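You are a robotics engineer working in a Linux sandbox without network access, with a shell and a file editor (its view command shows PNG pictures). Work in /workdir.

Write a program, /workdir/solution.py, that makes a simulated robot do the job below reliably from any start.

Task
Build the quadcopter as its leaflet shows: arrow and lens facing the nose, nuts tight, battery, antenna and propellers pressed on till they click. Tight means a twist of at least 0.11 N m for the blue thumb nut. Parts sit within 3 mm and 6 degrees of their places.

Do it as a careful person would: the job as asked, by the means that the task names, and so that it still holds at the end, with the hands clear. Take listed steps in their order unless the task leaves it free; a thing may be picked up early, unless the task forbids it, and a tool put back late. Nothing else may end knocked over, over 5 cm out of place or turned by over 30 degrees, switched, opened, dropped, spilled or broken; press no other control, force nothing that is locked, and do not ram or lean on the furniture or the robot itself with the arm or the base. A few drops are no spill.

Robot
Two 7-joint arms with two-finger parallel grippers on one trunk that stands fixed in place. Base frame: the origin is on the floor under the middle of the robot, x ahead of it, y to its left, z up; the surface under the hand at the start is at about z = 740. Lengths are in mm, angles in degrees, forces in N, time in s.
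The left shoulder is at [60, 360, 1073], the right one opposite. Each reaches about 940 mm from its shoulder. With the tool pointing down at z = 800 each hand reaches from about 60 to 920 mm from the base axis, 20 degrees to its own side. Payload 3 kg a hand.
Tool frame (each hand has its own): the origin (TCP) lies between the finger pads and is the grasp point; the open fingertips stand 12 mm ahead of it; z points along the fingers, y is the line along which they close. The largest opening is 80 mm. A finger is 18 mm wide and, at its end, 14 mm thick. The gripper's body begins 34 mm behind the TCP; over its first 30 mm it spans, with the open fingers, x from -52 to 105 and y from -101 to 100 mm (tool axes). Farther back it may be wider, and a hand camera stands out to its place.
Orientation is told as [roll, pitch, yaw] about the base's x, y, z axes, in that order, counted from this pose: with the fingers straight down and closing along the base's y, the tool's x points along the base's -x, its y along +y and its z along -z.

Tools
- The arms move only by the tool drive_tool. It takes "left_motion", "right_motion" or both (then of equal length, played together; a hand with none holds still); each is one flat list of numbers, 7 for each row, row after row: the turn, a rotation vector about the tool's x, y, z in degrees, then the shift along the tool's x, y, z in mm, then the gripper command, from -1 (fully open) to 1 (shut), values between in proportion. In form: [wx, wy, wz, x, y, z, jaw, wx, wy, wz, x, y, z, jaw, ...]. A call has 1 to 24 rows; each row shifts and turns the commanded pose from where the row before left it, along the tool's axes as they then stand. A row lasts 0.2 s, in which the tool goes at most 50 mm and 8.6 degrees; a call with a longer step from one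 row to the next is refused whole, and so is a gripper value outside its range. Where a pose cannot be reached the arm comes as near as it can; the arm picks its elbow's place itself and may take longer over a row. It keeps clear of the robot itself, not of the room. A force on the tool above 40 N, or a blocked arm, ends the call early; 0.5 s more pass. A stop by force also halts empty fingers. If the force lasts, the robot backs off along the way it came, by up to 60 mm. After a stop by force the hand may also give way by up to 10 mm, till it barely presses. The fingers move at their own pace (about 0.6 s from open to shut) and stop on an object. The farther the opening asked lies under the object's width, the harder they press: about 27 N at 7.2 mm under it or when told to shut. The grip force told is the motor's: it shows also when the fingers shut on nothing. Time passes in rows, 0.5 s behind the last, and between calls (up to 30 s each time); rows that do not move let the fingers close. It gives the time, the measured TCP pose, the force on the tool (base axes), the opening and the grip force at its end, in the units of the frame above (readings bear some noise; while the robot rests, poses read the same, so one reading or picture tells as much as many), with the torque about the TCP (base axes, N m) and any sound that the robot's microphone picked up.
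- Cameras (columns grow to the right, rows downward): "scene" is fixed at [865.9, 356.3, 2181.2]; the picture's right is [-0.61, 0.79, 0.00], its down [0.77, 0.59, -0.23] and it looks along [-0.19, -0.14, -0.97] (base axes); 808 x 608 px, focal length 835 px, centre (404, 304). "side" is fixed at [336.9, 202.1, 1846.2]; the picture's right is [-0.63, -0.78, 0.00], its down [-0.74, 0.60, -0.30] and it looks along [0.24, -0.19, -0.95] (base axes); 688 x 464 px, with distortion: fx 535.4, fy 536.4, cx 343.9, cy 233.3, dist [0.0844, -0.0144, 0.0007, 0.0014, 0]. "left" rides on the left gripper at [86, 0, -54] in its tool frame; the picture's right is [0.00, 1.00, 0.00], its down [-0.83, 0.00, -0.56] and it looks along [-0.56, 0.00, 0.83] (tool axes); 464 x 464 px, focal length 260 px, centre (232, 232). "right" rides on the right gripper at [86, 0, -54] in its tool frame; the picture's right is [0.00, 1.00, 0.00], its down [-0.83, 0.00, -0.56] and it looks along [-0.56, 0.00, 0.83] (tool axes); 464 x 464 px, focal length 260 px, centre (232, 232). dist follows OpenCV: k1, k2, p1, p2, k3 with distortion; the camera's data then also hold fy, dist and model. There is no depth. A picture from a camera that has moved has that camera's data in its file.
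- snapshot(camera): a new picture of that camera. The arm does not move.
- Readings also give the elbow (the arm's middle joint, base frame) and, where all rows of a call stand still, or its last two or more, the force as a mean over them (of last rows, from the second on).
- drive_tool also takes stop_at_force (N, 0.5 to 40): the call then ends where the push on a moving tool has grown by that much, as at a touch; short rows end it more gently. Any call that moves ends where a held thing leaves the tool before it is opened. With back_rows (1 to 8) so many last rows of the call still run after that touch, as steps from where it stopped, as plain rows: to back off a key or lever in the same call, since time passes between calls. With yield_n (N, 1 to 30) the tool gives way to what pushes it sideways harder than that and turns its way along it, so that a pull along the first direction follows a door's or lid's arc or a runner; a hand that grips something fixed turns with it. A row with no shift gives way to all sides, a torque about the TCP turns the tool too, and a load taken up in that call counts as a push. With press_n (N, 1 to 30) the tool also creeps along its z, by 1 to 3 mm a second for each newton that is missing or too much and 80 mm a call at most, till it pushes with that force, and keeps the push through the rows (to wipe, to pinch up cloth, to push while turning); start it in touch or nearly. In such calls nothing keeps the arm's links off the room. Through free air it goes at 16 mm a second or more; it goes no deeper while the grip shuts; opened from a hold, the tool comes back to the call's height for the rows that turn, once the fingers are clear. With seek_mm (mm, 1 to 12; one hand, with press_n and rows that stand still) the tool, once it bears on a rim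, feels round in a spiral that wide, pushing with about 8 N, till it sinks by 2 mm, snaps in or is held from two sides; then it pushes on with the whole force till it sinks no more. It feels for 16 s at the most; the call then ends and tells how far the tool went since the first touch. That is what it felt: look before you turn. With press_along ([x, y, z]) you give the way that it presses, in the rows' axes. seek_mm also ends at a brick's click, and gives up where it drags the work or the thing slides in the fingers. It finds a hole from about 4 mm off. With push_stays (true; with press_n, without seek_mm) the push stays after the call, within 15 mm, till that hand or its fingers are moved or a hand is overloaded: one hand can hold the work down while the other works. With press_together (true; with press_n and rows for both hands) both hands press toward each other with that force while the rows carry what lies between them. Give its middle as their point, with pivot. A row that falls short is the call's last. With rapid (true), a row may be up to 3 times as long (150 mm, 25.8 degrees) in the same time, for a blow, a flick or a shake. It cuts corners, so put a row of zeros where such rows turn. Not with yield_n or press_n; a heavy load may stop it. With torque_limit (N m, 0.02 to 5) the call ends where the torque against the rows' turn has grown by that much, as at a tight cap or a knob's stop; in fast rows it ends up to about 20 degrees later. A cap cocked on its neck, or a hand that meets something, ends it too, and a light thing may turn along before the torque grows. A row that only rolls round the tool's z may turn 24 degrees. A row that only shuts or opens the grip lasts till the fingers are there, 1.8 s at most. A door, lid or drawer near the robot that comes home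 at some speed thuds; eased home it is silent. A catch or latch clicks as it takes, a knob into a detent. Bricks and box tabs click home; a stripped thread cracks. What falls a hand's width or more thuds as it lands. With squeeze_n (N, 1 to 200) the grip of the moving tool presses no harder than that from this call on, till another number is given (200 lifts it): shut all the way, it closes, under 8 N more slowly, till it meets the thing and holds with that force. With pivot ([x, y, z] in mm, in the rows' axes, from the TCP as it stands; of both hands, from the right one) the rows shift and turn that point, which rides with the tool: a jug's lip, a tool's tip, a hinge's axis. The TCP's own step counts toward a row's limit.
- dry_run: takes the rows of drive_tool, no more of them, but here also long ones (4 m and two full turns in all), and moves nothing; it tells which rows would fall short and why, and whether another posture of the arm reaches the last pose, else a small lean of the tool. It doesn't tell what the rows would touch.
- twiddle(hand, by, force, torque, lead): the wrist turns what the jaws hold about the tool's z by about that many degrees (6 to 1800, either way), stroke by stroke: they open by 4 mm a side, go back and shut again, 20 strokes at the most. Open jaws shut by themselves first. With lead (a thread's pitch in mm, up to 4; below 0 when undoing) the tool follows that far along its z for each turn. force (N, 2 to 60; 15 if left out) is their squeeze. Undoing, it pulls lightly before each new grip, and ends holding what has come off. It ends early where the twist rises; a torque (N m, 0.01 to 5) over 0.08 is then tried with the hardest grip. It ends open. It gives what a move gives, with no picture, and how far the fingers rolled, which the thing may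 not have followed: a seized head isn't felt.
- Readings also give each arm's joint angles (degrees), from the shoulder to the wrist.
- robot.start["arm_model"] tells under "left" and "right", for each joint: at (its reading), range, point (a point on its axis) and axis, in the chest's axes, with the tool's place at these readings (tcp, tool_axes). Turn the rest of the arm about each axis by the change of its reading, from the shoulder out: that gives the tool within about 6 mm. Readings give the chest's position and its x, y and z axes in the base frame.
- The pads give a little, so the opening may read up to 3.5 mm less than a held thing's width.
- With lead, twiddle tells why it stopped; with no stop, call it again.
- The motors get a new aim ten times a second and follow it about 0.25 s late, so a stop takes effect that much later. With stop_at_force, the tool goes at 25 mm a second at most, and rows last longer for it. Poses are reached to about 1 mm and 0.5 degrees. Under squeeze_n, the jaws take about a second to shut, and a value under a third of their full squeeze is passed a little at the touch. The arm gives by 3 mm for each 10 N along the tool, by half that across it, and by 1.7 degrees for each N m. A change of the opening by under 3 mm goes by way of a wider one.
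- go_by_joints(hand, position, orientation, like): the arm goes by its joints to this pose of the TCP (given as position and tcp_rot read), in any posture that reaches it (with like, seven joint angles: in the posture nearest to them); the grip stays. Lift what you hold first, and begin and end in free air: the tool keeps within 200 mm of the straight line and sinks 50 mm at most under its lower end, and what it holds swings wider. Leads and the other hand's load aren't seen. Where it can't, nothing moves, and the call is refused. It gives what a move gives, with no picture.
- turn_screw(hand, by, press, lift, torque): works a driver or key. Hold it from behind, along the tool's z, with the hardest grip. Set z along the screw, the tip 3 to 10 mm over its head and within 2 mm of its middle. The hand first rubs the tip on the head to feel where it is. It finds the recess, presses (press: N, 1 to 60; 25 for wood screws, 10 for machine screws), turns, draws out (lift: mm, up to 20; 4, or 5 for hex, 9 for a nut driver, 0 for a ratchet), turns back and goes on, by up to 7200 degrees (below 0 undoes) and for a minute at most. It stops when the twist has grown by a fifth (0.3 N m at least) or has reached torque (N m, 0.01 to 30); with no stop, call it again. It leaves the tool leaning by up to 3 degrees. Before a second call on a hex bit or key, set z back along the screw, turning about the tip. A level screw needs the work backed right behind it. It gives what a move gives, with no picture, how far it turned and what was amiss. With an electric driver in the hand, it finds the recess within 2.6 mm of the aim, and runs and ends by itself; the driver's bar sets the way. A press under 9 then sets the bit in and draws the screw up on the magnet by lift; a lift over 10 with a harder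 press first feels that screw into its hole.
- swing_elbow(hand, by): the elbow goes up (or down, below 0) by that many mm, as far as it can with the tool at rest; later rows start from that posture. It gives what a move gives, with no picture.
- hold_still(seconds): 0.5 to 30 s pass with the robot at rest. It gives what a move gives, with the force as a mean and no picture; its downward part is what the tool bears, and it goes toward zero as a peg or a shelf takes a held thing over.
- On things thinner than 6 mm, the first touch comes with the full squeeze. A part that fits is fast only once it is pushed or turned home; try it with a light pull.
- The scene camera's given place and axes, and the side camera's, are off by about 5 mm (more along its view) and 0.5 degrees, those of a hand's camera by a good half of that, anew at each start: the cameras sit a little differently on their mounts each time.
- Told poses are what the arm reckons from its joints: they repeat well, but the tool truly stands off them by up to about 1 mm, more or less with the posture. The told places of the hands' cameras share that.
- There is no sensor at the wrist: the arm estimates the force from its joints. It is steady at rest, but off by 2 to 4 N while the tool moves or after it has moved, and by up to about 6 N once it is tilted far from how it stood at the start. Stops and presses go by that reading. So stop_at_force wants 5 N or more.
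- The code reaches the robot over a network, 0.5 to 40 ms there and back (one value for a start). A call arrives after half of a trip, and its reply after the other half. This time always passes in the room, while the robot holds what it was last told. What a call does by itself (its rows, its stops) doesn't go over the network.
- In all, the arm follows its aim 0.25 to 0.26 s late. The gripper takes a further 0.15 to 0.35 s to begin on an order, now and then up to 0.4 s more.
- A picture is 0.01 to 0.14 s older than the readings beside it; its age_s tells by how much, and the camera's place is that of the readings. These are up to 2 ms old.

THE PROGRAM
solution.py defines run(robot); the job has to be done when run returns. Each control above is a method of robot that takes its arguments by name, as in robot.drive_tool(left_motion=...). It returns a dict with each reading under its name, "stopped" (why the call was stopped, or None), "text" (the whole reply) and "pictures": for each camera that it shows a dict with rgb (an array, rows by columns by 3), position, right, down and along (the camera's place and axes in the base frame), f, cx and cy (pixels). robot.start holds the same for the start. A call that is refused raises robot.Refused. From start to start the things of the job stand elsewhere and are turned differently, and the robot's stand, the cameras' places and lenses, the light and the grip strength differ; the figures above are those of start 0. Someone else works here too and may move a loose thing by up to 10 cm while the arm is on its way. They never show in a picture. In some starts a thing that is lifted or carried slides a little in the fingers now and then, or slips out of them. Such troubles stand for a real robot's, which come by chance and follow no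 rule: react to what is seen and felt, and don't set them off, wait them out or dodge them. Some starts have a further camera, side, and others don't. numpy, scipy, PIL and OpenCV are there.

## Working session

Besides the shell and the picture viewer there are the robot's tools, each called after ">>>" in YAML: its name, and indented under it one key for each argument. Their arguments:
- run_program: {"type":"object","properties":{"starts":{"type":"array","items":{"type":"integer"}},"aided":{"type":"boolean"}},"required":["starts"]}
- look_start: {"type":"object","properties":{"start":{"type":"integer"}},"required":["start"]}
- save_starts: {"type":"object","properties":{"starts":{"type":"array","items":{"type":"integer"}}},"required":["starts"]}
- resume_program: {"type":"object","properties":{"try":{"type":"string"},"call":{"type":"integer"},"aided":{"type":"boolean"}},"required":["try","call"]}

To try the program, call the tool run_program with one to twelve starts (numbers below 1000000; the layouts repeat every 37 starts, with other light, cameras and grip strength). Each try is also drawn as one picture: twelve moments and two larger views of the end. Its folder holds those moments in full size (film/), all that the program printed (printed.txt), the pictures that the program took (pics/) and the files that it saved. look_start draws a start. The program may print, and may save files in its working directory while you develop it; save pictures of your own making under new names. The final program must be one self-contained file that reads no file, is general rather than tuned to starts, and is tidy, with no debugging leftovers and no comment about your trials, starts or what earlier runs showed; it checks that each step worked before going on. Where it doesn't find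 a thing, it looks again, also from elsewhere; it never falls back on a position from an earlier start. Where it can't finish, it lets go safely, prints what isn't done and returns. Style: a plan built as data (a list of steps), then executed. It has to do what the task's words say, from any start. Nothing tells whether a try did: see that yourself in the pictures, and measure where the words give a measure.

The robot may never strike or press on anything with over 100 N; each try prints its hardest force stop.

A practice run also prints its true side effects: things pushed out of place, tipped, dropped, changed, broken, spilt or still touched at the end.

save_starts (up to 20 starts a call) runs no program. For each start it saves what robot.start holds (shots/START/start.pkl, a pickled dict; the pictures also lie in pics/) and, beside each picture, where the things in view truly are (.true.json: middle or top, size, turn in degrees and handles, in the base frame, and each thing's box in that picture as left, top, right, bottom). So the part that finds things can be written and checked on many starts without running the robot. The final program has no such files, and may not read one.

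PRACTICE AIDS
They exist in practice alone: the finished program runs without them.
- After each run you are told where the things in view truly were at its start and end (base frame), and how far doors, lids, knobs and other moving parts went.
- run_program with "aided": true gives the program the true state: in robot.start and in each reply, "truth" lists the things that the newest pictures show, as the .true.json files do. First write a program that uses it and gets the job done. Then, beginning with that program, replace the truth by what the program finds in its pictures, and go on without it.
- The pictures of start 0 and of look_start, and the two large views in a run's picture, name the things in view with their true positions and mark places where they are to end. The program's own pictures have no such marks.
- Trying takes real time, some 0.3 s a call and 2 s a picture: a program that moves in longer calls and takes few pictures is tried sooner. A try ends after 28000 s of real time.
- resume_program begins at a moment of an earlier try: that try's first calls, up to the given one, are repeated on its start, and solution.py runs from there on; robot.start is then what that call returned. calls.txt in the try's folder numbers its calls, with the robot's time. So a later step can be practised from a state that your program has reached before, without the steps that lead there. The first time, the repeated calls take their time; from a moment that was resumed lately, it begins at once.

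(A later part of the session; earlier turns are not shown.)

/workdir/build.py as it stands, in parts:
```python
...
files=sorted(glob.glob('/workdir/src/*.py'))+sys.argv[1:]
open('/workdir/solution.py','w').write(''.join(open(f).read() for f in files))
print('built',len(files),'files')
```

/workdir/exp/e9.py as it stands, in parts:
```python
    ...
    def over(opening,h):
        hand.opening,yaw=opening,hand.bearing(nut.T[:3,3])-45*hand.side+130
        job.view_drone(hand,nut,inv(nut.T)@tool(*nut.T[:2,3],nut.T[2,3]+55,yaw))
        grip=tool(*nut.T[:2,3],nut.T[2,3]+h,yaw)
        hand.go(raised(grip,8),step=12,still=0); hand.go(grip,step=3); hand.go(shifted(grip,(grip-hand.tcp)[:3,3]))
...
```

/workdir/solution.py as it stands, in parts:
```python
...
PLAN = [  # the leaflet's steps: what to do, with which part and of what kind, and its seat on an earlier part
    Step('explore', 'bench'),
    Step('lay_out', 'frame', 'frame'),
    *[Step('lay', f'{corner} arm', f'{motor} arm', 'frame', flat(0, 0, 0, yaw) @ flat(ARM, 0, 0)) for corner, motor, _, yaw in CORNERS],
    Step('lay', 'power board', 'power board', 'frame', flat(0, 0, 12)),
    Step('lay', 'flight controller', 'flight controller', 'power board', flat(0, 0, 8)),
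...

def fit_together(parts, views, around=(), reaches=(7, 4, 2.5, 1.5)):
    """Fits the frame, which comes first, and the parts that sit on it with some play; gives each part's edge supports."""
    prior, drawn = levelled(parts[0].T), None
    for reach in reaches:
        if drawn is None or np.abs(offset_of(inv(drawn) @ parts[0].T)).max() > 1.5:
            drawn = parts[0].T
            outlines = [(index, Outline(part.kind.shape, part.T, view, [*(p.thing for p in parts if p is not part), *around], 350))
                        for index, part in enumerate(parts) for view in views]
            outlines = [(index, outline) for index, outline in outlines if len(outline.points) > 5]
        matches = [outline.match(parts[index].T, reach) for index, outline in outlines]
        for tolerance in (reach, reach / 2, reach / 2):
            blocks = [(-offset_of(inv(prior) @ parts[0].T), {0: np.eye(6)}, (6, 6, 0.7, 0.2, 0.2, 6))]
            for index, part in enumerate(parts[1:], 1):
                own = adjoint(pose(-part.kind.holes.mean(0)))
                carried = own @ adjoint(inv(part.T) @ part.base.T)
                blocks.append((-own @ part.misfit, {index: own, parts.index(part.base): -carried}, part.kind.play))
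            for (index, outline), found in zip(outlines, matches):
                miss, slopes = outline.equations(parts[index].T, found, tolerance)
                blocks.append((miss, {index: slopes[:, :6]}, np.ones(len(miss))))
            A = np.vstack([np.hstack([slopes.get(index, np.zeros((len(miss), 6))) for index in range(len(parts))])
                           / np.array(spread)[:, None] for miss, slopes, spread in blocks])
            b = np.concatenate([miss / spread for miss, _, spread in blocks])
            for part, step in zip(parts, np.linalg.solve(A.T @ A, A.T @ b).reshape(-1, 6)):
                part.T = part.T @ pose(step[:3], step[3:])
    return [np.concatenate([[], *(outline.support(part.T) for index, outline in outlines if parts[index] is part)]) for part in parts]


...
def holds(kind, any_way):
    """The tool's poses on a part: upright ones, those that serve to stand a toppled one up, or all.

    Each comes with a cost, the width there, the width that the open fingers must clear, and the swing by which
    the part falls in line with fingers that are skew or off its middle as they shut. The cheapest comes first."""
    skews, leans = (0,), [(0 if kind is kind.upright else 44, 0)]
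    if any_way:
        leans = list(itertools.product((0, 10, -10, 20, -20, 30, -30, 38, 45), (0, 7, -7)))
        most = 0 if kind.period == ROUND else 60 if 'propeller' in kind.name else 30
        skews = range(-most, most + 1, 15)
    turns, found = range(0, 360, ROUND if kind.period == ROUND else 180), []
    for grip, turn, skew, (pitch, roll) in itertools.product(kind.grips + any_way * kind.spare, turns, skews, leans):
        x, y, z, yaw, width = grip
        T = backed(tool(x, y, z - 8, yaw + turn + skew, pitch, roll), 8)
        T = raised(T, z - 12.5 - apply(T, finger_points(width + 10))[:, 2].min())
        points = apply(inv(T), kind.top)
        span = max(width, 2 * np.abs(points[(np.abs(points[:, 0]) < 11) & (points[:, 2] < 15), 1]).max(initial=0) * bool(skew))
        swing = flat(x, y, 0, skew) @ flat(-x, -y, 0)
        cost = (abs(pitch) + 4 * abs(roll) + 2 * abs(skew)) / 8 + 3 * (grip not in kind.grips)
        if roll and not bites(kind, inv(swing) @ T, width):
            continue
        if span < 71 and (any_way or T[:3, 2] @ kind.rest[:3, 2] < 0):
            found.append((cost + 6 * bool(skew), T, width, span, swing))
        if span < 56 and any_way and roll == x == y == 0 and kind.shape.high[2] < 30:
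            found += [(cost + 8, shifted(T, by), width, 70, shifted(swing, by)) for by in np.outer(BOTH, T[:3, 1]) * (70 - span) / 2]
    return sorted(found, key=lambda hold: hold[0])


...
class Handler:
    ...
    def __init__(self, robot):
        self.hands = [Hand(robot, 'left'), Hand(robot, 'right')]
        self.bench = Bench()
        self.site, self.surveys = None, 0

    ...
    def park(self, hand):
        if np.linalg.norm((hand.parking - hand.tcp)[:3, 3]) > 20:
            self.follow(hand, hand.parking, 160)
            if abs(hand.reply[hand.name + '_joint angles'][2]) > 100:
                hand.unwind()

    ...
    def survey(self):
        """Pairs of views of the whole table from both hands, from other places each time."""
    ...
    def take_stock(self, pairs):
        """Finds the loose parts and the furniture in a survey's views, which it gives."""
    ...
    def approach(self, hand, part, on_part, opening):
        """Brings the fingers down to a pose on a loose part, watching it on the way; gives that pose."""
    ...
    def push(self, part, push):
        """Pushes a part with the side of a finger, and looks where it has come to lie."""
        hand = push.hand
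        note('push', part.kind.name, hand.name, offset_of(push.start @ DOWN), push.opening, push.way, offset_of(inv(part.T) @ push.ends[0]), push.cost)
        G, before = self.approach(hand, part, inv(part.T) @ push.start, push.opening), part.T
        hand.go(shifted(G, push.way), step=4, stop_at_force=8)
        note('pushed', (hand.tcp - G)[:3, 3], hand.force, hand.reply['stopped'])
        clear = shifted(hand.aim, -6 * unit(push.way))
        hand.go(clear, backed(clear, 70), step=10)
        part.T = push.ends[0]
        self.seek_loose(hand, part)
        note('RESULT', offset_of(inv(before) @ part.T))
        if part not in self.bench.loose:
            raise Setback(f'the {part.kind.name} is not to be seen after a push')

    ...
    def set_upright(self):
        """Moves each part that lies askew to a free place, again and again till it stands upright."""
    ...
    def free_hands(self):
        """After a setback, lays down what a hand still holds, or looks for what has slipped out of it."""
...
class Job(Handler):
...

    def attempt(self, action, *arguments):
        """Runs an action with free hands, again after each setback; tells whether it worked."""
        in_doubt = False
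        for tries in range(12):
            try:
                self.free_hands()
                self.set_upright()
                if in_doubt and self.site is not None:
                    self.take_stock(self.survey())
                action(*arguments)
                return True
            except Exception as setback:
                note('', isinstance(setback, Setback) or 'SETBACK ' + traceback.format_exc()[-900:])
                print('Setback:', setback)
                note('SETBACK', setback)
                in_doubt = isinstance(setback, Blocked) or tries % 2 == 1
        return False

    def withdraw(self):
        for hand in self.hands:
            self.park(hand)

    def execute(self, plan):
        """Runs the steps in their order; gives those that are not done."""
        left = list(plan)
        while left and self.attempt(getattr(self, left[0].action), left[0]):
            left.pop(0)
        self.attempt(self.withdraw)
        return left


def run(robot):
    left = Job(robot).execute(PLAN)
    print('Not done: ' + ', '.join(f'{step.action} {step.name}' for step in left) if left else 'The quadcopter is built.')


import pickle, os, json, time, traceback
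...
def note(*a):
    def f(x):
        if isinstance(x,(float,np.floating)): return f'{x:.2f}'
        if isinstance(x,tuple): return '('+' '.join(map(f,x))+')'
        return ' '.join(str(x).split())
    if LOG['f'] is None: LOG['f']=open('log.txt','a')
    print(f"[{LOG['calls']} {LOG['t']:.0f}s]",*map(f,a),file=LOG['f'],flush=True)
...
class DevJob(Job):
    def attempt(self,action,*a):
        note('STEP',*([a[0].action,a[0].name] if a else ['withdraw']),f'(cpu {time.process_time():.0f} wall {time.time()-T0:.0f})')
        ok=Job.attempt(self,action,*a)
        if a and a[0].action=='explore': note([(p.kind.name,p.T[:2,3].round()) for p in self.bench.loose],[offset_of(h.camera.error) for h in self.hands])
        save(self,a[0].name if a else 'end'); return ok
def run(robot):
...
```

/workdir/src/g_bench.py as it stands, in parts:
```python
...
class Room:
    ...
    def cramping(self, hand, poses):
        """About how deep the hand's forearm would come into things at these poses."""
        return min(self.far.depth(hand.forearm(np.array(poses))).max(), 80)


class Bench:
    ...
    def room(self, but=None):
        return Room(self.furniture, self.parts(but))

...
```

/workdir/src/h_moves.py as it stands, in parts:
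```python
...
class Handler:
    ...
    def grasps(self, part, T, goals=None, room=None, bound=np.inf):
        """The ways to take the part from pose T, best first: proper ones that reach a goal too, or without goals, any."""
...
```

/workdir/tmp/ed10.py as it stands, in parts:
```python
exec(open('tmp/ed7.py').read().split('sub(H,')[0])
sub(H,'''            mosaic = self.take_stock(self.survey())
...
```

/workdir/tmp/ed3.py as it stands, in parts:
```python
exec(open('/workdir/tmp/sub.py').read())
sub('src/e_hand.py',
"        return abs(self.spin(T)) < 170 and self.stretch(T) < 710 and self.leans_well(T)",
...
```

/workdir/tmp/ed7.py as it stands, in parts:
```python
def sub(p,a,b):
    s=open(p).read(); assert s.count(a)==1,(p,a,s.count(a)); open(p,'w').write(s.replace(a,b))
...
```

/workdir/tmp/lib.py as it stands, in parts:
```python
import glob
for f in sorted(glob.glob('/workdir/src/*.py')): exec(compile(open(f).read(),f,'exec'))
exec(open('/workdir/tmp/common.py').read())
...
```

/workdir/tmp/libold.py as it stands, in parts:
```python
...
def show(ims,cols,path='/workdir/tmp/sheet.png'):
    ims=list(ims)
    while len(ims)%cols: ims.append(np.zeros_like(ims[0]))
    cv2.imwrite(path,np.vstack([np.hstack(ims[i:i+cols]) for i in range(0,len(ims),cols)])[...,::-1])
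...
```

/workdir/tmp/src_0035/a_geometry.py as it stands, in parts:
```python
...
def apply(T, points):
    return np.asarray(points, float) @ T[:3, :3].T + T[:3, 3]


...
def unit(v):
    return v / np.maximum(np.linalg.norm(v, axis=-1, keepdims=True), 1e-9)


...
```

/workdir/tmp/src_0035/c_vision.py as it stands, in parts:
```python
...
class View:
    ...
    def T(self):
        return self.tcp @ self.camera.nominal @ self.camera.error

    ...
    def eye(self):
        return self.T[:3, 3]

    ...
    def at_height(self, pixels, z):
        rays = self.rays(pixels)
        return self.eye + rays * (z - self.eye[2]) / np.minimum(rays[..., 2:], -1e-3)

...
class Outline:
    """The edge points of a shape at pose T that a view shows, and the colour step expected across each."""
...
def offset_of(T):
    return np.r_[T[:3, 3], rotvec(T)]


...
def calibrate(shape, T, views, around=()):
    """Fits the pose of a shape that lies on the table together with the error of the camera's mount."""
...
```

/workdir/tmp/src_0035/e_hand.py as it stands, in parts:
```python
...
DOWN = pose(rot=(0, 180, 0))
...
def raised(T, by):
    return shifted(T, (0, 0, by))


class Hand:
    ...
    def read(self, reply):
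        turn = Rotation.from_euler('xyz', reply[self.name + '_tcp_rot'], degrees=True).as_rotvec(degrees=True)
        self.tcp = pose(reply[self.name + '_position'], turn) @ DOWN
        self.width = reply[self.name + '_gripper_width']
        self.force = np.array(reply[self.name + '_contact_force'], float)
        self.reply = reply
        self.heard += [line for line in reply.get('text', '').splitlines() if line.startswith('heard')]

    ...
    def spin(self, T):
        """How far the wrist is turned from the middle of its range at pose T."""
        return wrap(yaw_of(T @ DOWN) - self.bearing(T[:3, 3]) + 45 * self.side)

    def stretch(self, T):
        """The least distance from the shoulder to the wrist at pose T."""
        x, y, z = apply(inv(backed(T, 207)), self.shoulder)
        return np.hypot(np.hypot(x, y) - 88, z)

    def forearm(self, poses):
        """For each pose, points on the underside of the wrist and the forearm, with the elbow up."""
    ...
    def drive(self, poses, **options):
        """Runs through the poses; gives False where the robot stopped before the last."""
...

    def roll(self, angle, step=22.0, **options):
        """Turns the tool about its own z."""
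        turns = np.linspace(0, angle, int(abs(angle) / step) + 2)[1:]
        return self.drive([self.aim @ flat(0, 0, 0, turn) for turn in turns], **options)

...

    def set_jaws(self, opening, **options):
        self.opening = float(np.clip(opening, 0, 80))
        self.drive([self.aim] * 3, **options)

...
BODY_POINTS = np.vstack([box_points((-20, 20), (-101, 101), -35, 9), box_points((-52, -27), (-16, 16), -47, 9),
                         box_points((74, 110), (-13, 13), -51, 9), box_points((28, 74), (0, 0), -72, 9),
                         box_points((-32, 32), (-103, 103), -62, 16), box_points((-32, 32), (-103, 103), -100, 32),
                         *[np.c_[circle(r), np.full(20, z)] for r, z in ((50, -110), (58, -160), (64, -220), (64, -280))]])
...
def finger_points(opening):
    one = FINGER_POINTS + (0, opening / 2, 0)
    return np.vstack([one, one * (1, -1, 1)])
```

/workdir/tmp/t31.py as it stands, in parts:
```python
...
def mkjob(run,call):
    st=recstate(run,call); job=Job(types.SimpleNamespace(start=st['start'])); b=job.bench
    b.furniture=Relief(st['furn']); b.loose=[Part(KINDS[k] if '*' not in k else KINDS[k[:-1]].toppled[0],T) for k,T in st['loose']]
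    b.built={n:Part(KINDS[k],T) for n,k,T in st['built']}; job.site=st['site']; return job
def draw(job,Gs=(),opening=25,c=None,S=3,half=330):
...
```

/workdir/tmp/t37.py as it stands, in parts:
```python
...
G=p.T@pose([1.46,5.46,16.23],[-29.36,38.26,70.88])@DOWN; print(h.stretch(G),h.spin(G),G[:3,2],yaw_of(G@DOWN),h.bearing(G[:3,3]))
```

```bash
cd /workdir && sed -n 140,162p runs/042_start20/log.txt | cut -c1-260; python tmp/t20.py 042_start20 2 206 208 212 214 2>&1 | tail -2; cat tmp/t20.py
```

```text
[193 306s] line [ 0.24 0.5 -0.28 0.19 0.04 -0.45]
[194 308s] line [ 0. -0.45 0.12 0.19 0.04 0.05]
[195 309s] line [-0.47 -0.05 -0.18 -0.31 -0.06 0.05]
[196 311s] line [0.06 0.35 0.22 0.09 0.04 0.15]
[198 317s] lower [ 0.65 0.14 0.21 -0.01 0.04 0.05] [-1.8 2.7 5.8] False []
[199 317s] load [ 0.08 -0.01 -0.08 -0.05 -0.01 -0.02] 0.83 0.08 724
[203 322s] drone [-0.11 -0.03 0.22 0.03 -0.12 0.12] 0.78 [0.73 0.84 0.78 0.74 0.78 0.77]
[203 322s] RESULT power board [-0.31 0.05 0.11 0.04 -0.02 -0.06] 0.77 412
[203 322s] SAVED power board
[203 322s] STEP lay flight controller (cpu 54 wall 471)
[203 322s] fetch flight controller [746.52 425.4 ] 934.99 1.34 (933.65 left)
[203 322s] shift flight controller left [ 5.66 0. 14.23 0. 45. 0. ] 0.00 7.99
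[206 329s] sight flight controller [-0.26 0.08 0.31 0. 0.01 -0.09] 0.94 0.94
[208 332s] sight flight controller [-0.11 0. -0.01 -0. 0. -0.06] 0.95 0.97
[210 335s] down [ 0.14 0.36 -0.67 -0.21 0.09 0.21] [-1.4 1.8 2.3] stopped in row 5 (left hand): the force on the tool passed its limit at 40 N (the readings are from after the stop); the commanded pose is now the measured one
[211 337s] shut 33.10 34.30 [-1. 2.2 0.7]
[212 337s] held [-0.09 0.25 0.71 0.03 -0.03 0.33] 0.98 [ 6.23 -0.12 14.09 0.19 45.11 -0.51]
[213 338s] place flight controller (3.17 [620. 220. 740. -0. -0. -90.] [619.88 213.77 754.09 35.45 35.16 -85.4 ]) 135
[215 343s] load [ 0.08 0.02 -0.39 0.01 -0.36 -0.07] 0.96 0.14 410
[217 346s] touch [ 0.7 0.72 0.9 -0.05 -0.11 -0.1 ] [0.3 2. 1.3] stopped in row 8 (left hand): the force on the tool changed by as much as was asked; the commanded pose now lies on the row's line, as far along as the tool got
[221 350s] sight flight controller [-0.29 0.19 0.06 -0. 0. -0.15] 0.92 0.92
[221 350s] fetch flight controller [620.92 219.59] 1.79 1.34 (0.21 left)
[223 353s] sight flight controller [ 0.4 -0.12 0.22 0. -0.05 0.28] 0.85 0.86
exec(open('/workdir/tmp/lib.py').read())
import sys
calls=[int(a) for a in sys.argv[3:]]; V=recviews(sys.argv[1],min(calls)-4,max(calls)+4)
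ims=[]
for c in calls:
    k=min(V,key=lambda k:abs(k-c)); im=V[k].image.astype(np.uint8).copy(); cv2.putText(im,str(k),(5,20),0,0.7,(255,255,0),2); ims.append(im)
show(ims,int(sys.argv[2]))
```

View /workdir/tmp/sheet.png

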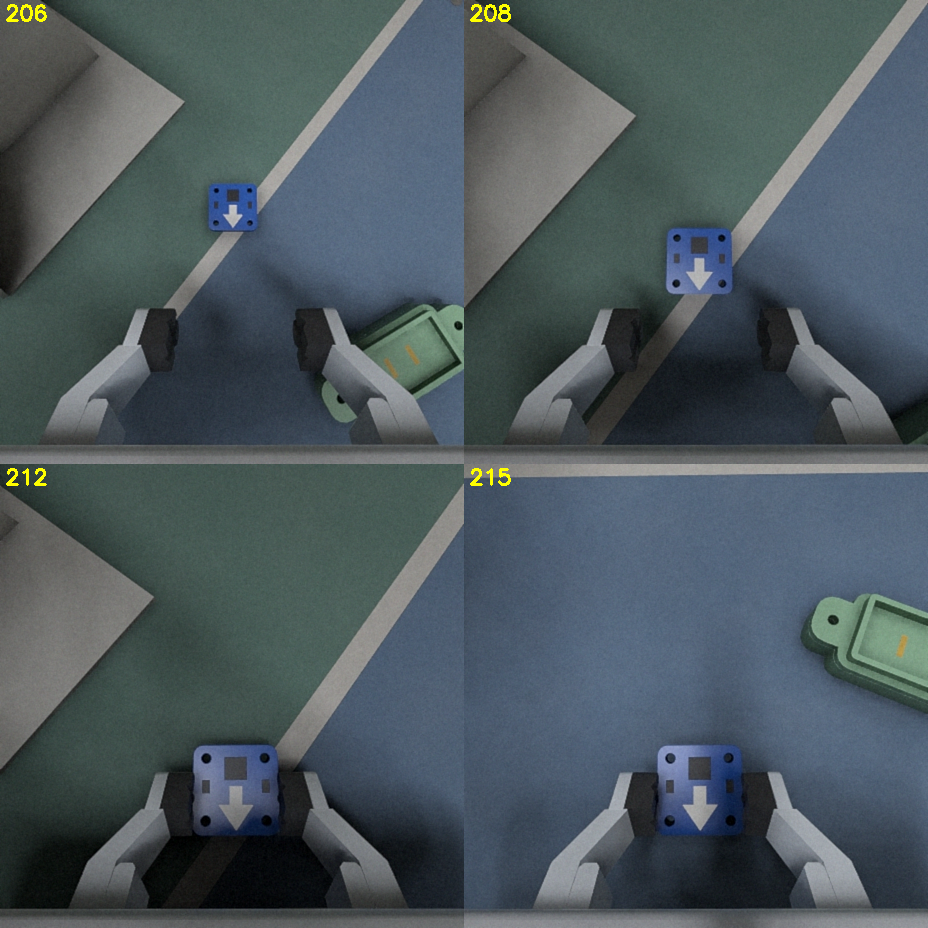

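```bash
cd /workdir && cat > tmp/t48.py <<'EOF'
exec(open('/workdir/tmp/t31.py').read())
job=mkjob('042_start20',203); p=[p for p in job.bench.loose if p.kind.name=='flight controller'][0]
g=job.grasps(p,p.T)[0]; G=p.T@g.on_part; print(g.cost,offset_of(G@DOWN),g.hand.stretch(G),g.hand.spin(G))
F=g.hand.forearm(np.array([G]))[0]; print('forearm min z',F[:,2].min(),F[F[:,2].argmin()],'body min z',apply(G,BODY_POINTS)[:,2].min(), job.bench.room(p).cramping(g.hand,[G]))
im=draw(job,[G],g.opening,c=(600,400,0)); show([im],1,'/workdir/tmp/sheet2.png')
EOF
python tmp/t48.py
```

```text
7.991101047292705 [ 742.04  421.94  754.23   55.14   18.8  -133.12] 535.0386198486409 -102.5401570939058
forearm min z 812.7089777235715 [557.32 416.88 812.71] body min z 750.6923881554251 0.0
```

```bash
cd /workdir && cat src/a_geometry.py src/b_parts.py
```

```text
import collections
import copy
import functools
import itertools

import cv2
import numpy as np
from numpy.linalg import inv
from scipy.spatial import ConvexHull, cKDTree
from scipy.spatial.transform import Rotation


# ---------------------------------------------------------------- poses (4 x 4 matrices, mm and degrees)

def pose(p=(0, 0, 0), rot=(0, 0, 0)):
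    """The pose with position p and rotation vector rot."""
    T = np.eye(4)
    T[:3, :3] = Rotation.from_rotvec(np.array(rot, float), degrees=True).as_matrix()
    T[:3, 3] = p
    return T


def flat(x, y, z, yaw=0.0):
    return pose((x, y, z), (0, 0, yaw))


def apply(T, points):
    return np.asarray(points, float) @ T[:3, :3].T + T[:3, 3]


def shifted(T, by):
    out = T.copy()
    out[:3, 3] += by
    return out


def rotvec(T):
    return Rotation.from_matrix(T[:3, :3]).as_rotvec(degrees=True)


def yaw_of(T):
    return np.degrees(np.arctan2(T[1, 0] - T[0, 1], T[0, 0] + T[1, 1]))


def tilt_of(T):
    return np.degrees(np.arccos(np.clip(T[2, 2], -1, 1)))


def wrap(angle, period=360.0):
    return (angle + period / 2) % period - period / 2


def unit(v):
    return v / np.maximum(np.linalg.norm(v, axis=-1, keepdims=True), 1e-9)


def adjoint(T):
    """The matrix that takes a small shift and turn of pose T from its own axes into the outer ones."""
    out = np.kron(np.eye(2), T[:3, :3])
    out[:3, 3:] = np.radians(np.cross(T[:3, 3], T[:3, :3].T).T)
    return out


# ---------------------------------------------------------------- shapes made of convex solids

def circle(r, x=0.0, y=0.0, n=20):
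    a = (np.arange(n) + 0.5) * 2 * np.pi / n
    return np.c_[np.cos(a), np.sin(a)] * r * (1 + 3.3 / n ** 2) + (x, y)


def rect(lx, ly, r=0.0, x=0.0, y=0.0):
    """Outline of a rectangle whose corners are rounded with radius r."""
    arc = np.linspace(0, np.pi / 2, 5 if r else 1)
    corners = [np.c_[np.cos(arc + k * np.pi / 2), np.sin(arc + k * np.pi / 2)] * r + (sx * (lx / 2 - r), sy * (ly / 2 - r))
               for k, (sx, sy) in enumerate(((1, 1), (-1, 1), (-1, -1), (1, -1)))]
    return np.vstack(corners) + (x, y)


def turned(outline, angle):
    return outline @ flat(0, 0, 0, angle)[:2, :2].T


def solid(colour, *levels):
    """The convex hull of outlines at given heights: solid(colour, (outline, z), (outline, z), ...)."""
    return np.vstack([np.c_[outline, np.full(len(outline), z)] for outline, z in levels]), colour


def prism(colour, outline, z0, z1):
    return solid(colour, (outline, z0), (outline, z1))


def decal(colour, outline, z):
    return prism(colour, outline, z - 0.05, z + 0.03)


def lathe(colour, profile, x=0.0, y=0.0, n=20):
    return solid(colour, *[(circle(r, x, y, n), z) for r, z in profile])


def walls(colour, lx, ly, r, inner_x, inner_y, z0, z1, x=0.0):
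    """Four walls round a rectangular pocket."""
    outer = rect(lx, ly, r, x)
    inner = rect(inner_x, inner_y, 0, x)
    n = len(outer) // 4
    ring = np.vstack([outer, outer])
    return [prism(colour, np.vstack([ring[k * n + n // 2:k * n + n + n // 2 + 1], inner[[k, (k + 1) % 4]]]), z0, z1)
            for k in range(4)]


class Shape:
    """Coloured convex solids, with points along their edges, that rays can be cast at."""

    def __init__(self, solids):
        self.corners = [points for points, _ in solids]
        self.colours = np.array([colour for _, colour in solids], float)
        self.planes, samples = [], []
        for index, points in enumerate(self.corners):
            hull = ConvexHull(points)
            self.planes.append(np.unique(hull.equations.round(5), axis=0))
            normals = hull.equations[:, :3]
            for face, side in zip(*np.nonzero(hull.neighbors > np.arange(len(normals))[:, None])):
                other = hull.neighbors[face, side]
                a, b = points[np.delete(hull.simplices[face], side)]
                length = np.linalg.norm(b - a)
                if normals[face] @ normals[other] < 0.9999 and length > 0.2:
                    n = int(np.ceil(length))
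                    rest = np.r_[(b - a) / length, normals[face], normals[other], length / n, index]
                    samples.append(np.c_[a + np.outer((np.arange(n) + 0.5) / n, b - a), np.tile(rest, (n, 1))])
        self.points, self.tangents, self.left, self.right, lengths, owners = np.split(
            np.vstack(samples), [3, 6, 9, 12, 13], axis=1)
        self.lengths, self.owners = lengths[:, 0], owners[:, 0].astype(int)
        self.centres = np.array([(c.min(0) + c.max(0)) / 2 for c in self.corners])
        self.radii = np.array([np.linalg.norm(c - m, axis=1).max() for c, m in zip(self.corners, self.centres)])
        self.low, self.high = self.points.min(0), self.points.max(0)

    def cast(self, origin, rays):
        """For each unit ray: the distance to the first solid, its index (-1 for none) and the normal there."""
        depth = np.full(len(rays), np.inf)
        which = np.full(len(rays), -1)
        normal = np.zeros((len(rays), 3))
        offsets = self.centres - origin
        near = (offsets ** 2).sum(1)[:, None] - (offsets @ rays.T) ** 2 < self.radii[:, None] ** 2
        for index in np.flatnonzero(near.any(1)):
            chosen = np.flatnonzero(near[index])
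            planes = self.planes[index]
            slope = rays[chosen] @ planes[:, :3].T
            t = -(planes[:, :3] @ origin + planes[:, 3]) / np.where(slope == 0, 1e-12, slope)
            entries = np.where(slope < 0, t, -np.inf)
            entry = entries.max(1)
            hit = (entry > 0) & (entry < np.where(slope >= 0, t, np.inf).min(1)) & (entry < depth[chosen])
            chosen = chosen[hit]
            depth[chosen], which[chosen], normal[chosen] = entry[hit], index, planes[entries[hit].argmax(1), :3]
        return depth, which, normal


# ---------------------------------------------------------------- the kit: x points to the nose, z up from a part's foot

TABLE = 740.0
MAT, HOLE, BLACK, CARBON, CHIP, CELL = (105, 128, 152), (10, 11, 13), (22, 22, 23), (52, 50, 50), (62, 60, 60), (68, 68, 70)
STEEL, SILVER, WHITE, GOLD, YELLOW = (135, 133, 126), (185, 186, 190), (225, 222, 214), (160, 125, 42), (205, 158, 45)
RED, ORANGE, GREEN, MINT, BLUE = (175, 32, 30), (225, 105, 35), (42, 115, 66), (145, 182, 135), (32, 75, 155)
LABEL, BOTH = (72, 72, 74), (1, -1)
STUD, POCKET, POST, ARM, MOTOR = 44.0, 71.2, -71.1, 75.0, 45.0


def frame_solids():
    out = [prism(CARBON, rect(168.2, 46, 10, 2), 0.6, 3.7)]
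    for angle in (45, 135, 225, 315):
        out.append(prism(CARBON, turned(np.vstack([circle(11, 46, n=24), circle(11, 20)]), angle), 0.6, 3.7))
        out += [lathe(STEEL, [(2.3, 3.7), (2.3, 9.7), (1.35, 11.7)], *turned(np.array([r, 0]), angle), n=12) for r in (22, 46)]
    for s in BOTH:
        out += [lathe((90, 89, 85), [(2.5, 3.7), (2.5, 33.7)], s * STUD, n=12),
                lathe(STEEL, [(2.5, 33.7), (2.5, 49.8), (1.4, 51.8)], s * STUD, n=12)]
    return out + walls(ORANGE, 28.5, 28.5, 2.5, 22.6, 22.6, 3.7, 12.1, POCKET) + [
        lathe((35, 35, 35), [(7.45, 3.7), (7.45, 11.8)], POST), lathe(GOLD, [(3, 11.8), (3, 18.2), (1.3, 20.3)], POST, n=12)]


def arm_solids(colour):
    def beam(*stations):
        return prism(CARBON, np.array([(x, s * w) for x, w in stations for s in BOTH]), 4.2, 12)
    return [beam((-61, 8), (-24.5, 8), (-6, 7)), beam((-6, 7), (MOTOR, 8.9)),
            lathe(CARBON, [(14.9, 4.2), (14.9, 12)], MOTOR, n=24), prism((35, 35, 36), rect(43.5, 23.8, 6, 35.5), 0, 3.8),
            lathe((35, 35, 36), [(14, 12), (14, 16.6)], MOTOR, n=24),
            lathe(colour, [(14, 16.6), (14, 29.8), (11.8, 32)], MOTOR, n=28),
            lathe(STEEL, [(2.5, 32), (2.5, 39), (1.35, 41)], MOTOR, n=12), decal(WHITE, rect(6.1, 8.1, 0, -13), 13.6),
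            *[decal(HOLE, circle(2.8, r - ARM), 12) for r in (22, 46)],
            *[decal((95, 50, 35), turned(circle(1.9, 9.4, n=10), a) + (MOTOR, 0), 32) for a in range(0, 360, 60)]]


def board_solids():
    out = []
    for outline in (rect(106.6, 24.8, 8.3), rect(58.8, 52.8, 7.4)):
        out += [prism(GREEN, outline, 6.4, 8), prism((85, 87, 90), outline, 0, 6.4)]
    for s in BOTH:
        out += [decal(HOLE, circle(2.9, s * STUD), 8), decal(CHIP, rect(7.3, 12.3, 0, s * 26), 8.35)]
        out += [decal(CHIP, rect(5.3, 4.8, 0, x, s * 22.5), 8.35) for x in range(-20, 21, 8)]
        out += [lathe(STEEL, [(1.6, 8), (1.6, 15), (0.75, 17)], s * 12, k * 12, 10) for k in BOTH]
    return out


def controller_solids():
    return [prism(BLUE, rect(34.3, 34.3, 4), 2.5, 8), prism((22, 35, 65), rect(34, 34, 4), 0, 2.5),
            *[decal(HOLE, circle(1.95, a * 12, b * 12), 8) for a in BOTH for b in BOTH],
            decal(CHIP, rect(9.2, 9.2, 0, -8), 8.3), *[decal(CHIP, rect(5.2, 3.2, 0, -1, s * 12), 8.3) for s in BOTH],
            decal(WHITE, rect(7, 5.2, 0, 2.45), 8), decal(WHITE, np.array([(5.9, 7.1), (5.9, -7.1), (15.6, 0)]), 8)]


def camera_solids():
    lens, _ = lathe(BLACK, [(6.85, 10.8), (6.85, 17.2), (5.85, 18.2)])
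    return [prism(WHITE, rect(21.7, 21.7, 2), 0, 27.2), (lens[:, [2, 0, 1]] + (0, 0, 18), BLACK)]


def canopy_solids():
    return [prism(MINT, rect(108, 26, 9), 0, 14.9), prism(MINT, rect(73.6, 44, 7.7), 0, 14.9),
            *walls(MINT, 65, 37, 3, 59, 31, 14.9, 19.9), *[decal(HOLE, circle(2.85, s * STUD), 14.9) for s in BOTH],
            *[decal((190, 145, 50), rect(3, 12, 0, s * 8), 14.9) for s in BOTH]]


def nut_solids():
    return [lathe(BLUE, [(9.15, 2.6), (9.15, 11.7)], n=24), lathe(BLUE, [(6, 0), (6, 2.6)]), decal(HOLE, circle(2.6), 11.7)]


def battery_solids():
    return [prism(CELL, rect(58, 30, 2.2), 0, 25), decal(LABEL, rect(36, 17), 25),
            *[prism(YELLOW, rect(5.2, 30.2, 0, s * 23), 8.5, 25.1) for s in BOTH]]


def antenna_solids():
    return [lathe(GOLD, [(6.3, 0), (6.3, 12)]), lathe(BLACK, [(5.9, 12), (5.9, 23.7), (2.5, 26.4)]),
            lathe(BLACK, [(2.5, 26.4), (2.5, 43.7)], n=12), lathe(RED, [(6.2, 43.7), (7.85, 45.3), (7.85, 54.5), (4.9, 57.5)])]


def propeller_solids(colour, twist):
    stations = (6.5, 18, 29, 41, 51, 57, 59.5)
    stripes = (43.2, 46.7, 49.9, 53.4)

    def section(x):
        width = np.interp(x, stations, (4.1, 6.5, 8.05, 7.2, 5.4, 3.1, 1.5))
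        rise = np.interp(x, stations, (2.4, 2.9, 2.5, 1.7, 1.15, 0.7, 0.5))
        return [(x, s * width, 5.2 + twist * s * rise + t) for s in BOTH for t in (-0.5, 0.5)]
    out = [lathe(colour, [(7.9, 0), (7.9, 9.2)]), decal(HOLE, circle(2.5), 9.2)]
    cuts = sorted(stations + stripes)
    for a, b in zip(cuts, cuts[1:]):
        shade = WHITE if np.searchsorted(stripes, (a + b) / 2) % 2 else colour
        out += [(np.array(section(a) + section(b)) * (s, s, 1), shade) for s in BOTH]
    return out


def finger_solids():
    """The finger on the tool's +y side, with its face at y = 0, drawn a little fat."""
    def block(colour, *levels):
        return solid(colour, *[(rect(lx, y1 - y0, 0, 0, (y0 + y1) / 2), z) for lx, y0, y1, z in levels])
    return [block((24, 24, 24), (18, -1, 9, -6), (18, -1, 9, 9), (11, -1, 9, 13)),
            block((120, 122, 122), (18, 8, 15, -6), (18, 8, 15, 9), (11, 8, 15, 13)),
            block((120, 122, 122), (19, 7, 16, -5), (21, 14, 26, -22)), block((120, 122, 122), (22, 8, 26, -20), (22, 8, 26, -38))]
```

```bash
cd /workdir && cat src/c_vision.py; grep -n "note(" src/*.py | grep -v "^\S*\s*note(" 
```

```text
# ---------------------------------------------------------------- pictures and the fitting of shapes to them

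def told_pose(picture):
    T = np.eye(4)
    T[:3] = np.array([picture[k] for k in ('right', 'down', 'along', 'position')], float).T
    return pose(T[:3, 3], rotvec(T))


class Camera:
    """A hand's camera: its nominal pose on the tool, the error of that, and the gains that undo its colour cast."""

    def __init__(self, nominal):
        self.nominal, self.error, self.gains = nominal, np.eye(4), np.ones(3)


class View:
    """A picture taken with the tool at tcp; `hidden` lists the (shape, pose) of what hides things in it."""

    def __init__(self, picture, camera, tcp, hidden=()):
        self.camera, self.tcp, self.hidden = camera, tcp, list(hidden)
        self.focal = np.array([picture['f'], picture.get('fy', picture['f'])], float)
        self.centre = np.array([picture['cx'], picture['cy']], float) - 0.5
        self.image = np.asarray(picture['rgb'], np.float32)
        self.smooth = cv2.GaussianBlur(self.image, (0, 0), 0.6)
        self.size = np.array(self.image.shape[1::-1])
        self.tints = None

    def mask(self):
        """1 where the picture is not hidden by the hand or what it holds."""
        mask = np.ones(self.size[::-1], np.uint8)
        for shape, T in self.hidden:
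            for corners in shape.corners:
                outline = np.clip(self.project(apply(T, corners)), -2000, 2000).round().astype(np.int32)
                cv2.fillConvexPoly(mask, cv2.convexHull(outline), 0)
        return cv2.erode(mask, np.ones((13, 13), np.uint8), borderValue=0).astype(np.float32)

    def clear(self, points):
        return sample(self.mask, self.project(points))

    @property
    def T(self):
        return self.tcp @ self.camera.nominal @ self.camera.error

    @property
    def eye(self):
        return self.T[:3, 3]

    def project(self, points):
        local = (points - self.eye) @ self.T[:3, :3]
        return local[..., :2] / np.maximum(local[..., 2:], 1e-3) * self.focal + self.centre

    def rays(self, pixels):
        xy = (np.asarray(pixels, float) - self.centre) / self.focal
        return unit(np.concatenate([xy, np.ones_like(xy[..., :1])], -1) @ self.T[:3, :3].T)

    def at_height(self, pixels, z):
        rays = self.rays(pixels)
        return self.eye + rays * (z - self.eye[2]) / np.minimum(rays[..., 2:], -1e-3)

    def contains(self, pixels, margin=2):
        return ((pixels > margin) & (pixels < self.size - 1 - margin)).all(-1)

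    def pixel_size(self, point):
        return max((point - self.eye) @ self.T[:3, 2], 20.0) / self.focal[0]

    def colours(self, pixels):
        return sample(self.smooth, pixels)


def sample(image, pixels):
    """The image's values at fractional pixels, in an array of any shape."""
    maps = np.clip(pixels, -1e4, 1e4).astype(np.float32).reshape(-1, 2)
    count = len(maps)
    maps = np.vstack([maps, np.zeros((1024 - count % 1024, 2), np.float32)]).reshape(-1, 1024, 2)
    values = cv2.remap(image, maps, None, cv2.INTER_LINEAR, borderMode=cv2.BORDER_REPLICATE)
    return values.reshape(-1, *image.shape[2:])[:count].reshape(pixels.shape[:-1] + image.shape[2:])


def trace(things, eye, rays):
    """For the thing that each ray meets first: its distance, its colour without and with glare, and its index."""
    depth = np.full(len(rays), np.inf)
    colour = np.tile(np.array(MAT, float), (len(rays), 2, 1))
    owner = np.full(len(rays), -1)
    for index, (shape, T) in enumerate(things):
        d, which, normal = shape.cast(apply(inv(T), eye), rays @ T[:3, :3])
        hit = d < depth
        depth[hit], owner[hit] = d[hit], index
        own, up = shape.colours[which[hit]], (normal[hit] @ T[2, :3])[:, None]
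        colour[hit, 0] = own * (0.66 + 0.34 * up)
        colour[hit, 1] = colour[hit, 0] + (up > 0.9) * np.minimum(own.max(1, keepdims=True), 100)
    return depth, colour, owner


class Outline:
    """The edge points of a shape at pose T that a view shows, and the colour step expected across each."""

    def __init__(self, shape, T, view, around=(), limit=700):
        self.view = view
        to_eye = unit(apply(inv(T), view.eye) - shape.points)
        left, right = (shape.left * to_eye).sum(1) > 0, (shape.right * to_eye).sum(1) > 0
        crease = (shape.left * shape.right).sum(1) < 0.5
        seen = shape.lengths * np.linalg.norm(np.cross(to_eye, shape.tangents), axis=1)
        seen *= ((left != right) | (left & crease)) & view.contains(view.project(apply(T, shape.points)), 4)
        spacing = max(seen.sum() / (2 * limit), 1.5 * view.pixel_size(T[:3, 3]))
        chosen = np.flatnonzero(np.diff(np.floor(np.r_[0, np.cumsum(seen)] / spacing)))
        offset = apply(T, shape.points[chosen]) - view.eye
        rays, distance = unit(offset), np.linalg.norm(offset, axis=1)
        side = unit(np.cross(rays, shape.tangents[chosen] @ T[:3, :3].T)) * 0.9 / view.focal[0]
        things = [(shape, T), *around, *view.hidden]
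        depth, colour, owner = (a.reshape(3, len(rays), *a.shape[1:]) for a in
                                trace(things, view.eye, unit(np.vstack([rays + side, rays - side, rays]))))
        step = (colour[0] - colour[1]) / (colour[:2].mean((0, 3))[..., None] + 25)
        covered = (depth[2] < distance - 0.4) | ((owner[:2] > 0) & (depth[:2] < distance - 2)).any(0)
        keep = ~covered & (np.linalg.norm(step[:, 0], axis=1) > 0.2)
        self.chosen, self.step = chosen[keep], unit(step[keep])
        self.points = shape.points[self.chosen]
        self.sides = side[keep] @ T[:3, :3]
        self.tangents = shape.tangents[self.chosen]

    def project(self, T):
        """Pixels of the points at pose T, and the unit normals of their edges in the picture."""
        pixels, ahead, aside = (self.view.project(apply(T, self.points + d))
                                for d in (0, 0.1 * self.tangents, 20 * self.sides))
        normals = unit(ahead - pixels)[:, ::-1] * (1, -1)
        return pixels, normals * np.sign(((aside - pixels) * normals).sum(1))[:, None]

    def match(self, T, reach):
        """Seeks each edge within `reach` pixels across it: gives the pixels found, the normals and weights."""
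        pixels, normals = self.project(T)
        offsets = np.arange(-reach - 1.5, reach + 1.6, 0.5)
        line = pixels[:, None] + offsets[None, :, None] * normals[:, None]
        along = (normals[:, ::-1] * (1, -1))[:, None] * 0.8
        colours = sum(self.view.colours(line + k * along) for k in (-1, 0, 1)) / 3
        slope = ((colours[:, 2:] - colours[:, :-2]) @ self.step.transpose(0, 2, 1)).max(2)
        before, here, after = slope[:, :-2], slope[:, 1:-1], slope[:, 2:]
        strength = here / (colours[:, 2:-2].mean(2) + 25)
        rating = np.sqrt(np.clip(strength, 0, 0.4)) * np.exp(-0.5 * (offsets[2:-2] / reach) ** 2)
        best = np.arange(len(pixels)), (rating * (here >= before) * (here > after)).argmax(1)
        before, here, after, strength = before[best], here[best], after[best], strength[best]
        peak = (here >= before) & (here > after)
        shift = offsets[2:-2][best[1]] + 0.25 * peak * (before - after) / np.minimum(before - 2 * here + after, -1e-6)
        return pixels + shift[:, None] * normals, normals, peak * np.clip((strength - 0.04) / 0.12, 0, 1)

    def equations(self, T, found, tolerance):
        """Weighted misses of the matched edges in pixels, and their slopes for steps of the shape and of the camera."""
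        pixels, normals, weights = found
        camera = inv(self.view.T) @ T
        local = apply(camera, self.points)
        miss = ((pixels - self.view.project(apply(T, self.points))) * normals).sum(1)
        slope = normals * self.view.focal / local[:, 2:]
        slope = np.c_[slope, -(slope * local[:, :2]).sum(1) / local[:, 2]]
        own = slope @ camera[:3, :3]
        slopes = np.c_[own, np.radians(np.cross(self.points, own)), -slope, -np.radians(np.cross(local, slope))]
        weights = np.sqrt(weights * min(1 / 8, 80 / max(len(miss), 1))) / (1 + (miss / tolerance) ** 2) / 0.45
        return miss * weights, slopes * weights[:, None]

    def support(self, T):
        """For each edge point, how well the picture shows an edge right there, from 0 to 1."""
        pixels, _, weights = self.match(T, 2)
        return weights * np.exp(-0.5 * (np.linalg.norm(pixels - self.project(T)[0], axis=1) / 0.9) ** 4)

    def learn(self, T):
        """Keeps only the edges that the view shows, and moves their points to where it shows them."""
        keep = self.support(T) > 0.5
        distances = np.linalg.norm(apply(T, self.points) - self.view.eye, axis=1, keepdims=True)
        self.points = apply(inv(T), self.view.eye + self.view.rays(self.match(T, 2)[0]) * distances)[keep]
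        self.step, self.sides, self.tangents = self.step[keep], self.sides[keep], self.tangents[keep]
        return self

    def refer_to(self, T):
        """Goes over to the axes of pose T."""
        self.points, self.sides, self.tangents = apply(inv(T), self.points), self.sides @ T[:3, :3], self.tangents @ T[:3, :3]

    def in_view(self, view):
        other = copy.copy(self)
        other.view = view
        return other


def levelled(T):
    return flat(*T[:2, 3], TABLE, yaw_of(T))


def askew(T):
    """Whether a part at pose T does not stand flat on the table."""
    return tilt_of(T) > 4 or T[2, 3] > TABLE + 2.5


def offset_of(T):
    return np.r_[T[:3, 3], rotvec(T)]


def align(outlines, T, prior, slack, reach):
    """Moves pose T so that the outlines come to lie on the edges that are found within reach of them."""
    stiffness = 1 / np.array(slack, float)
    matches = [outline.match(T, reach) for outline in outlines]
    for tolerance in (reach, reach / 2, reach / 2):
        misses, slopes = zip(*[outline.equations(T, found, tolerance) for outline, found in zip(outlines, matches)])
        A = np.vstack([np.vstack(slopes)[:, :6], np.diag(stiffness)])
        b = np.concatenate([*misses, -offset_of(inv(prior) @ T) * stiffness])
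        step = np.linalg.solve(A.T @ A, A.T @ b)
        T = T @ pose(step[:3], step[3:])
    return T


def fit(shape, T, views, slack, around=(), reaches=(6, 4, 2.5, 1.5), limit=700, prior=None):
    """The pose at which the shape's edges lie on those in the views, and the share of its edges that is found.

    `slack` tells how far it may be from the prior pose, along and about its own axes."""
    prior = T if prior is None else prior
    drawn = None
    for reach in reaches:
        if drawn is None or np.abs(offset_of(inv(drawn) @ T)).max() > 1.5:
            drawn, outlines = T, [Outline(shape, T, view, around, limit) for view in views]
            outlines = [outline for outline in outlines if len(outline.points) > 5]
        if not outlines:
            return T, 0.0
        T = align(outlines, T, prior, slack, reach)
    return T, float(np.concatenate([outline.support(T) for outline in outlines]).mean())


def calibrate(shape, T, views, around=()):
    """Fits the pose of a shape that lies on the table together with the error of the camera's mount."""
    stiffness = 1 / np.array([50, 50, 0.02, 0.15, 0.15, 50, 3.5, 3.5, 3.5, 0.4, 0.4, 0.4])
    camera, prior = views[0].camera, levelled(T)
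    seen = [fit(shape, T, [view], (5, 5, 3, 0.5, 0.5, 5), around, (12, 9, 6, 4, 2.5, 1.5)) for view in views]
    best = max(score for _, score in seen)
    outlines = [(Outline(shape, own, view, around), own) for (own, score), view in zip(seen, views) if score > 0.7 * best]
    matches = [outline.match(own, 1.5) for outline, own in outlines]
    for tolerance in (20, 10, 5, 2, 1, 0.7, 0.7):
        misses, slopes = zip(*[o.equations(T, found, tolerance) for (o, _), found in zip(outlines, matches)])
        A = np.vstack([*slopes, np.diag(stiffness)])
        b = np.concatenate([*misses, -np.r_[offset_of(inv(prior) @ T), offset_of(camera.error)] * stiffness])
        step = np.linalg.solve(A.T @ A, A.T @ b)
        T, camera.error = T @ pose(step[:3], step[3:6]), camera.error @ pose(step[6:9], step[9:])
    return T, float(np.concatenate([outline.support(T) for outline, _ in outlines]).mean())
```

```bash
cd /workdir && cat > tmp/ed11.py <<'EOF'
exec(open('tmp/ed7.py').read().split('sub(H,')[0])
sub(H,"T = raised(T, z - 12.5 - apply(T, finger_points(width + 10))[:, 2].min())","T = raised(T, z - 12.5 + max(abs(pitch) - 25, 0) / 30 - apply(T, finger_points(width + 10))[:, 2].min())")
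sub(H,"G, before = self.approach(hand, part, inv(part.T) @ push.start, push.opening), part.T","G = self.approach(hand, part, inv(part.T) @ push.start, push.opening)")
sub(H,"        note('RESULT', offset_of(inv(before) @ part.T))\n","")
sub(H,"self.site, self.surveys = None, 0","self.site, self.surveys, self.in_doubt = None, 0, False")
s=open(J).read(); a=s.index('    def attempt(self'); b=s.index('def run(robot)')
open(J,'w').write(s[:a]+'''    def attempt(self, action, *arguments):
        """Runs an action with free hands, again after each setback; tells whether it worked."""
        for tries in range(12):
            try:
                self.free_hands()
                action(*arguments)
                return True
            except Exception as setback:
                note('', isinstance(setback, Setback) or 'SETBACK ' + traceback.format_exc()[-900:])
                print('Setback:', setback)
                note('SETBACK', setback)
                self.in_doubt = isinstance(setback, Blocked) or tries % 2 == 1
        return False

    def perform(self, step):
        """Does a step of the plan; first stands up what has fallen and, when in doubt, looks the table over."""
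        self.set_upright()
        if self.in_doubt and self.site is not None:
            self.take_stock(self.survey())
        self.in_doubt = False
        getattr(self, step.action)(step)

    def withdraw(self):
        for hand in self.hands:
            self.park(hand)

    def execute(self, plan):
        """Runs the steps in their order and takes the hands away, empty; gives the steps that are not done."""
        left = list(plan)
        while left and self.attempt(self.perform, left[0]):
            left.pop(0)
        self.attempt(self.withdraw)
        return left


'''+s[b:])
sub('src/c_vision.py','''    def at_height(self, pixels, z):
        rays = self.rays(pixels)
        return self.eye + rays * (z - self.eye[2]) / np.minimum(rays[..., 2:], -1e-3)

''','')
sub('src/c_vision.py','''        self.chosen, self.step = chosen[keep], unit(step[keep])
        self.points = shape.points[self.chosen]
        self.sides = side[keep] @ T[:3, :3]
        self.tangents = shape.tangents[self.chosen]
''','''        self.points, self.tangents = shape.points[chosen[keep]], shape.tangents[chosen[keep]]
        self.step, self.sides = unit(step[keep]), side[keep] @ T[:3, :3]
''')
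sub('src/c_vision.py',"def calibrate(shape, T, views, around=()):","def calibrate(shape, T, views):")
sub('src/c_vision.py',"(5, 5, 3, 0.5, 0.5, 5), around, (12","(5, 5, 3, 0.5, 0.5, 5), (), (12")
sub('src/c_vision.py',"Outline(shape, own, view, around), own)","Outline(shape, own, view), own)")
sub(K,"def fit_together(parts, views, around=(), reaches=(7, 4, 2.5, 1.5)):","def fit_together(parts, views):")
sub(K,"    for reach in reaches:","    for reach in (7, 4, 2.5, 1.5):")
sub(K,"[*(p.thing for p in parts if p is not part), *around]","[other.thing for other in parts if other is not part]")
sub('src/e_hand.py',"    def roll(self, angle, step=22.0, **options):","    def roll(self, angle, step=22.0):")
sub('src/e_hand.py',"for turn in turns], **options)","for turn in turns])")
sub('src/e_hand.py',"    def set_jaws(self, opening, **options):","    def set_jaws(self, opening):")
sub('src/e_hand.py',"self.drive([self.aim] * 3, **options)","self.drive([self.aim] * 3)")
sub('src/a_geometry.py','import collections\n','''"""Builds the quadcopter as its leaflet shows.

The hand cameras find the parts by colour and measure their poses by fitting models to the edges in the pictures.
PLAN lists the leaflet's steps; Job runs them, checks each one, and tries it again after a setback.
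"""
import collections
''')
EOF
python tmp/ed11.py
cat > final.py <<'EOF'
"""final.py: src/*.py without the note(...) lines -> solution.py; lists unused names and long lines"""
import ast,glob,collections,builtins
text=''.join(l for f in sorted(glob.glob('/workdir/src/*.py')) for l in open(f) if not l.lstrip().startswith('note('))
text=text.replace('''        self.force = np.array(reply[self.name + '_contact_force'], float)\n''','')
open('/workdir/solution.py','w').write(text)
tree=ast.parse(text); loads=collections.Counter(n.id for n in ast.walk(tree) if isinstance(n,ast.Name) and isinstance(n.ctx,ast.Load))
attrs=collections.Counter(n.attr for n in ast.walk(tree) if isinstance(n,ast.Attribute) and isinstance(n.ctx,ast.Load))
stores={n.id for n in ast.walk(tree) if isinstance(n,ast.Name) and isinstance(n.ctx,ast.Store)}|{n.name for n in ast.walk(tree) if isinstance(n,(ast.FunctionDef,ast.ClassDef,ast.ExceptHandler))}|{n.arg for n in ast.walk(tree) if isinstance(n,ast.arg)}|{(a.asname or a.name) for n in ast.walk(tree) if isinstance(n,(ast.Import,ast.ImportFrom)) for a in n.names}
print('undefined',[n for n in loads if n not in stores and not hasattr(builtins,n)])
print('unused',[n for n in stores if n and not loads[n] and not attrs[n]])
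print('attrs unused',{n.attr for n in ast.walk(tree) if isinstance(n,ast.Attribute) and isinstance(n.ctx,ast.Store) and not attrs[n.attr]})
for f in ast.walk(tree):
    if isinstance(f,ast.FunctionDef):
        L={n.id for n in ast.walk(f) if isinstance(n,ast.Name) and isinstance(n.ctx,ast.Load)}
        u=[n for n in {n.id for n in ast.walk(f) if isinstance(n,ast.Name) and isinstance(n.ctx,ast.Store)}|{a.arg for a in f.args.args} if n not in L and n not in('_','self')]
        if u: print('local',f.name,u)
lines=text.splitlines(); print(len(lines),'lines; over 130:',sum(len(l)>130 for l in lines),'over 120:',sum(len(l)>120 for l in lines),'max',max(map(len,lines)))
EOF
python final.py; python -c "import black" ; python -c "import yapf"; python -c "import autopep8"
```

```text
undefined []
unused ['run', 'screw', 'lay_out', 'lay', 'tighten', 'explore', '__init__', 'inspect', '_']
attrs unused {'owners'}
local explore ['step']
local take ['support']
local inspect ['step']
2017 lines; over 130: 41 over 120: 106 max 152Traceback (most recent call last):
  File "<string>", line 1, in <module>
    import black
ModuleNotFoundError: No module named 'black'
Traceback (most recent call last):
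  File "<string>", line 1, in <module>
    import yapf
ModuleNotFoundError: No module named 'yapf'
Traceback (most recent call last):
  File "<string>", line 1, in <module>
    import autopep8
ModuleNotFoundError: No module named 'autopep8'
```

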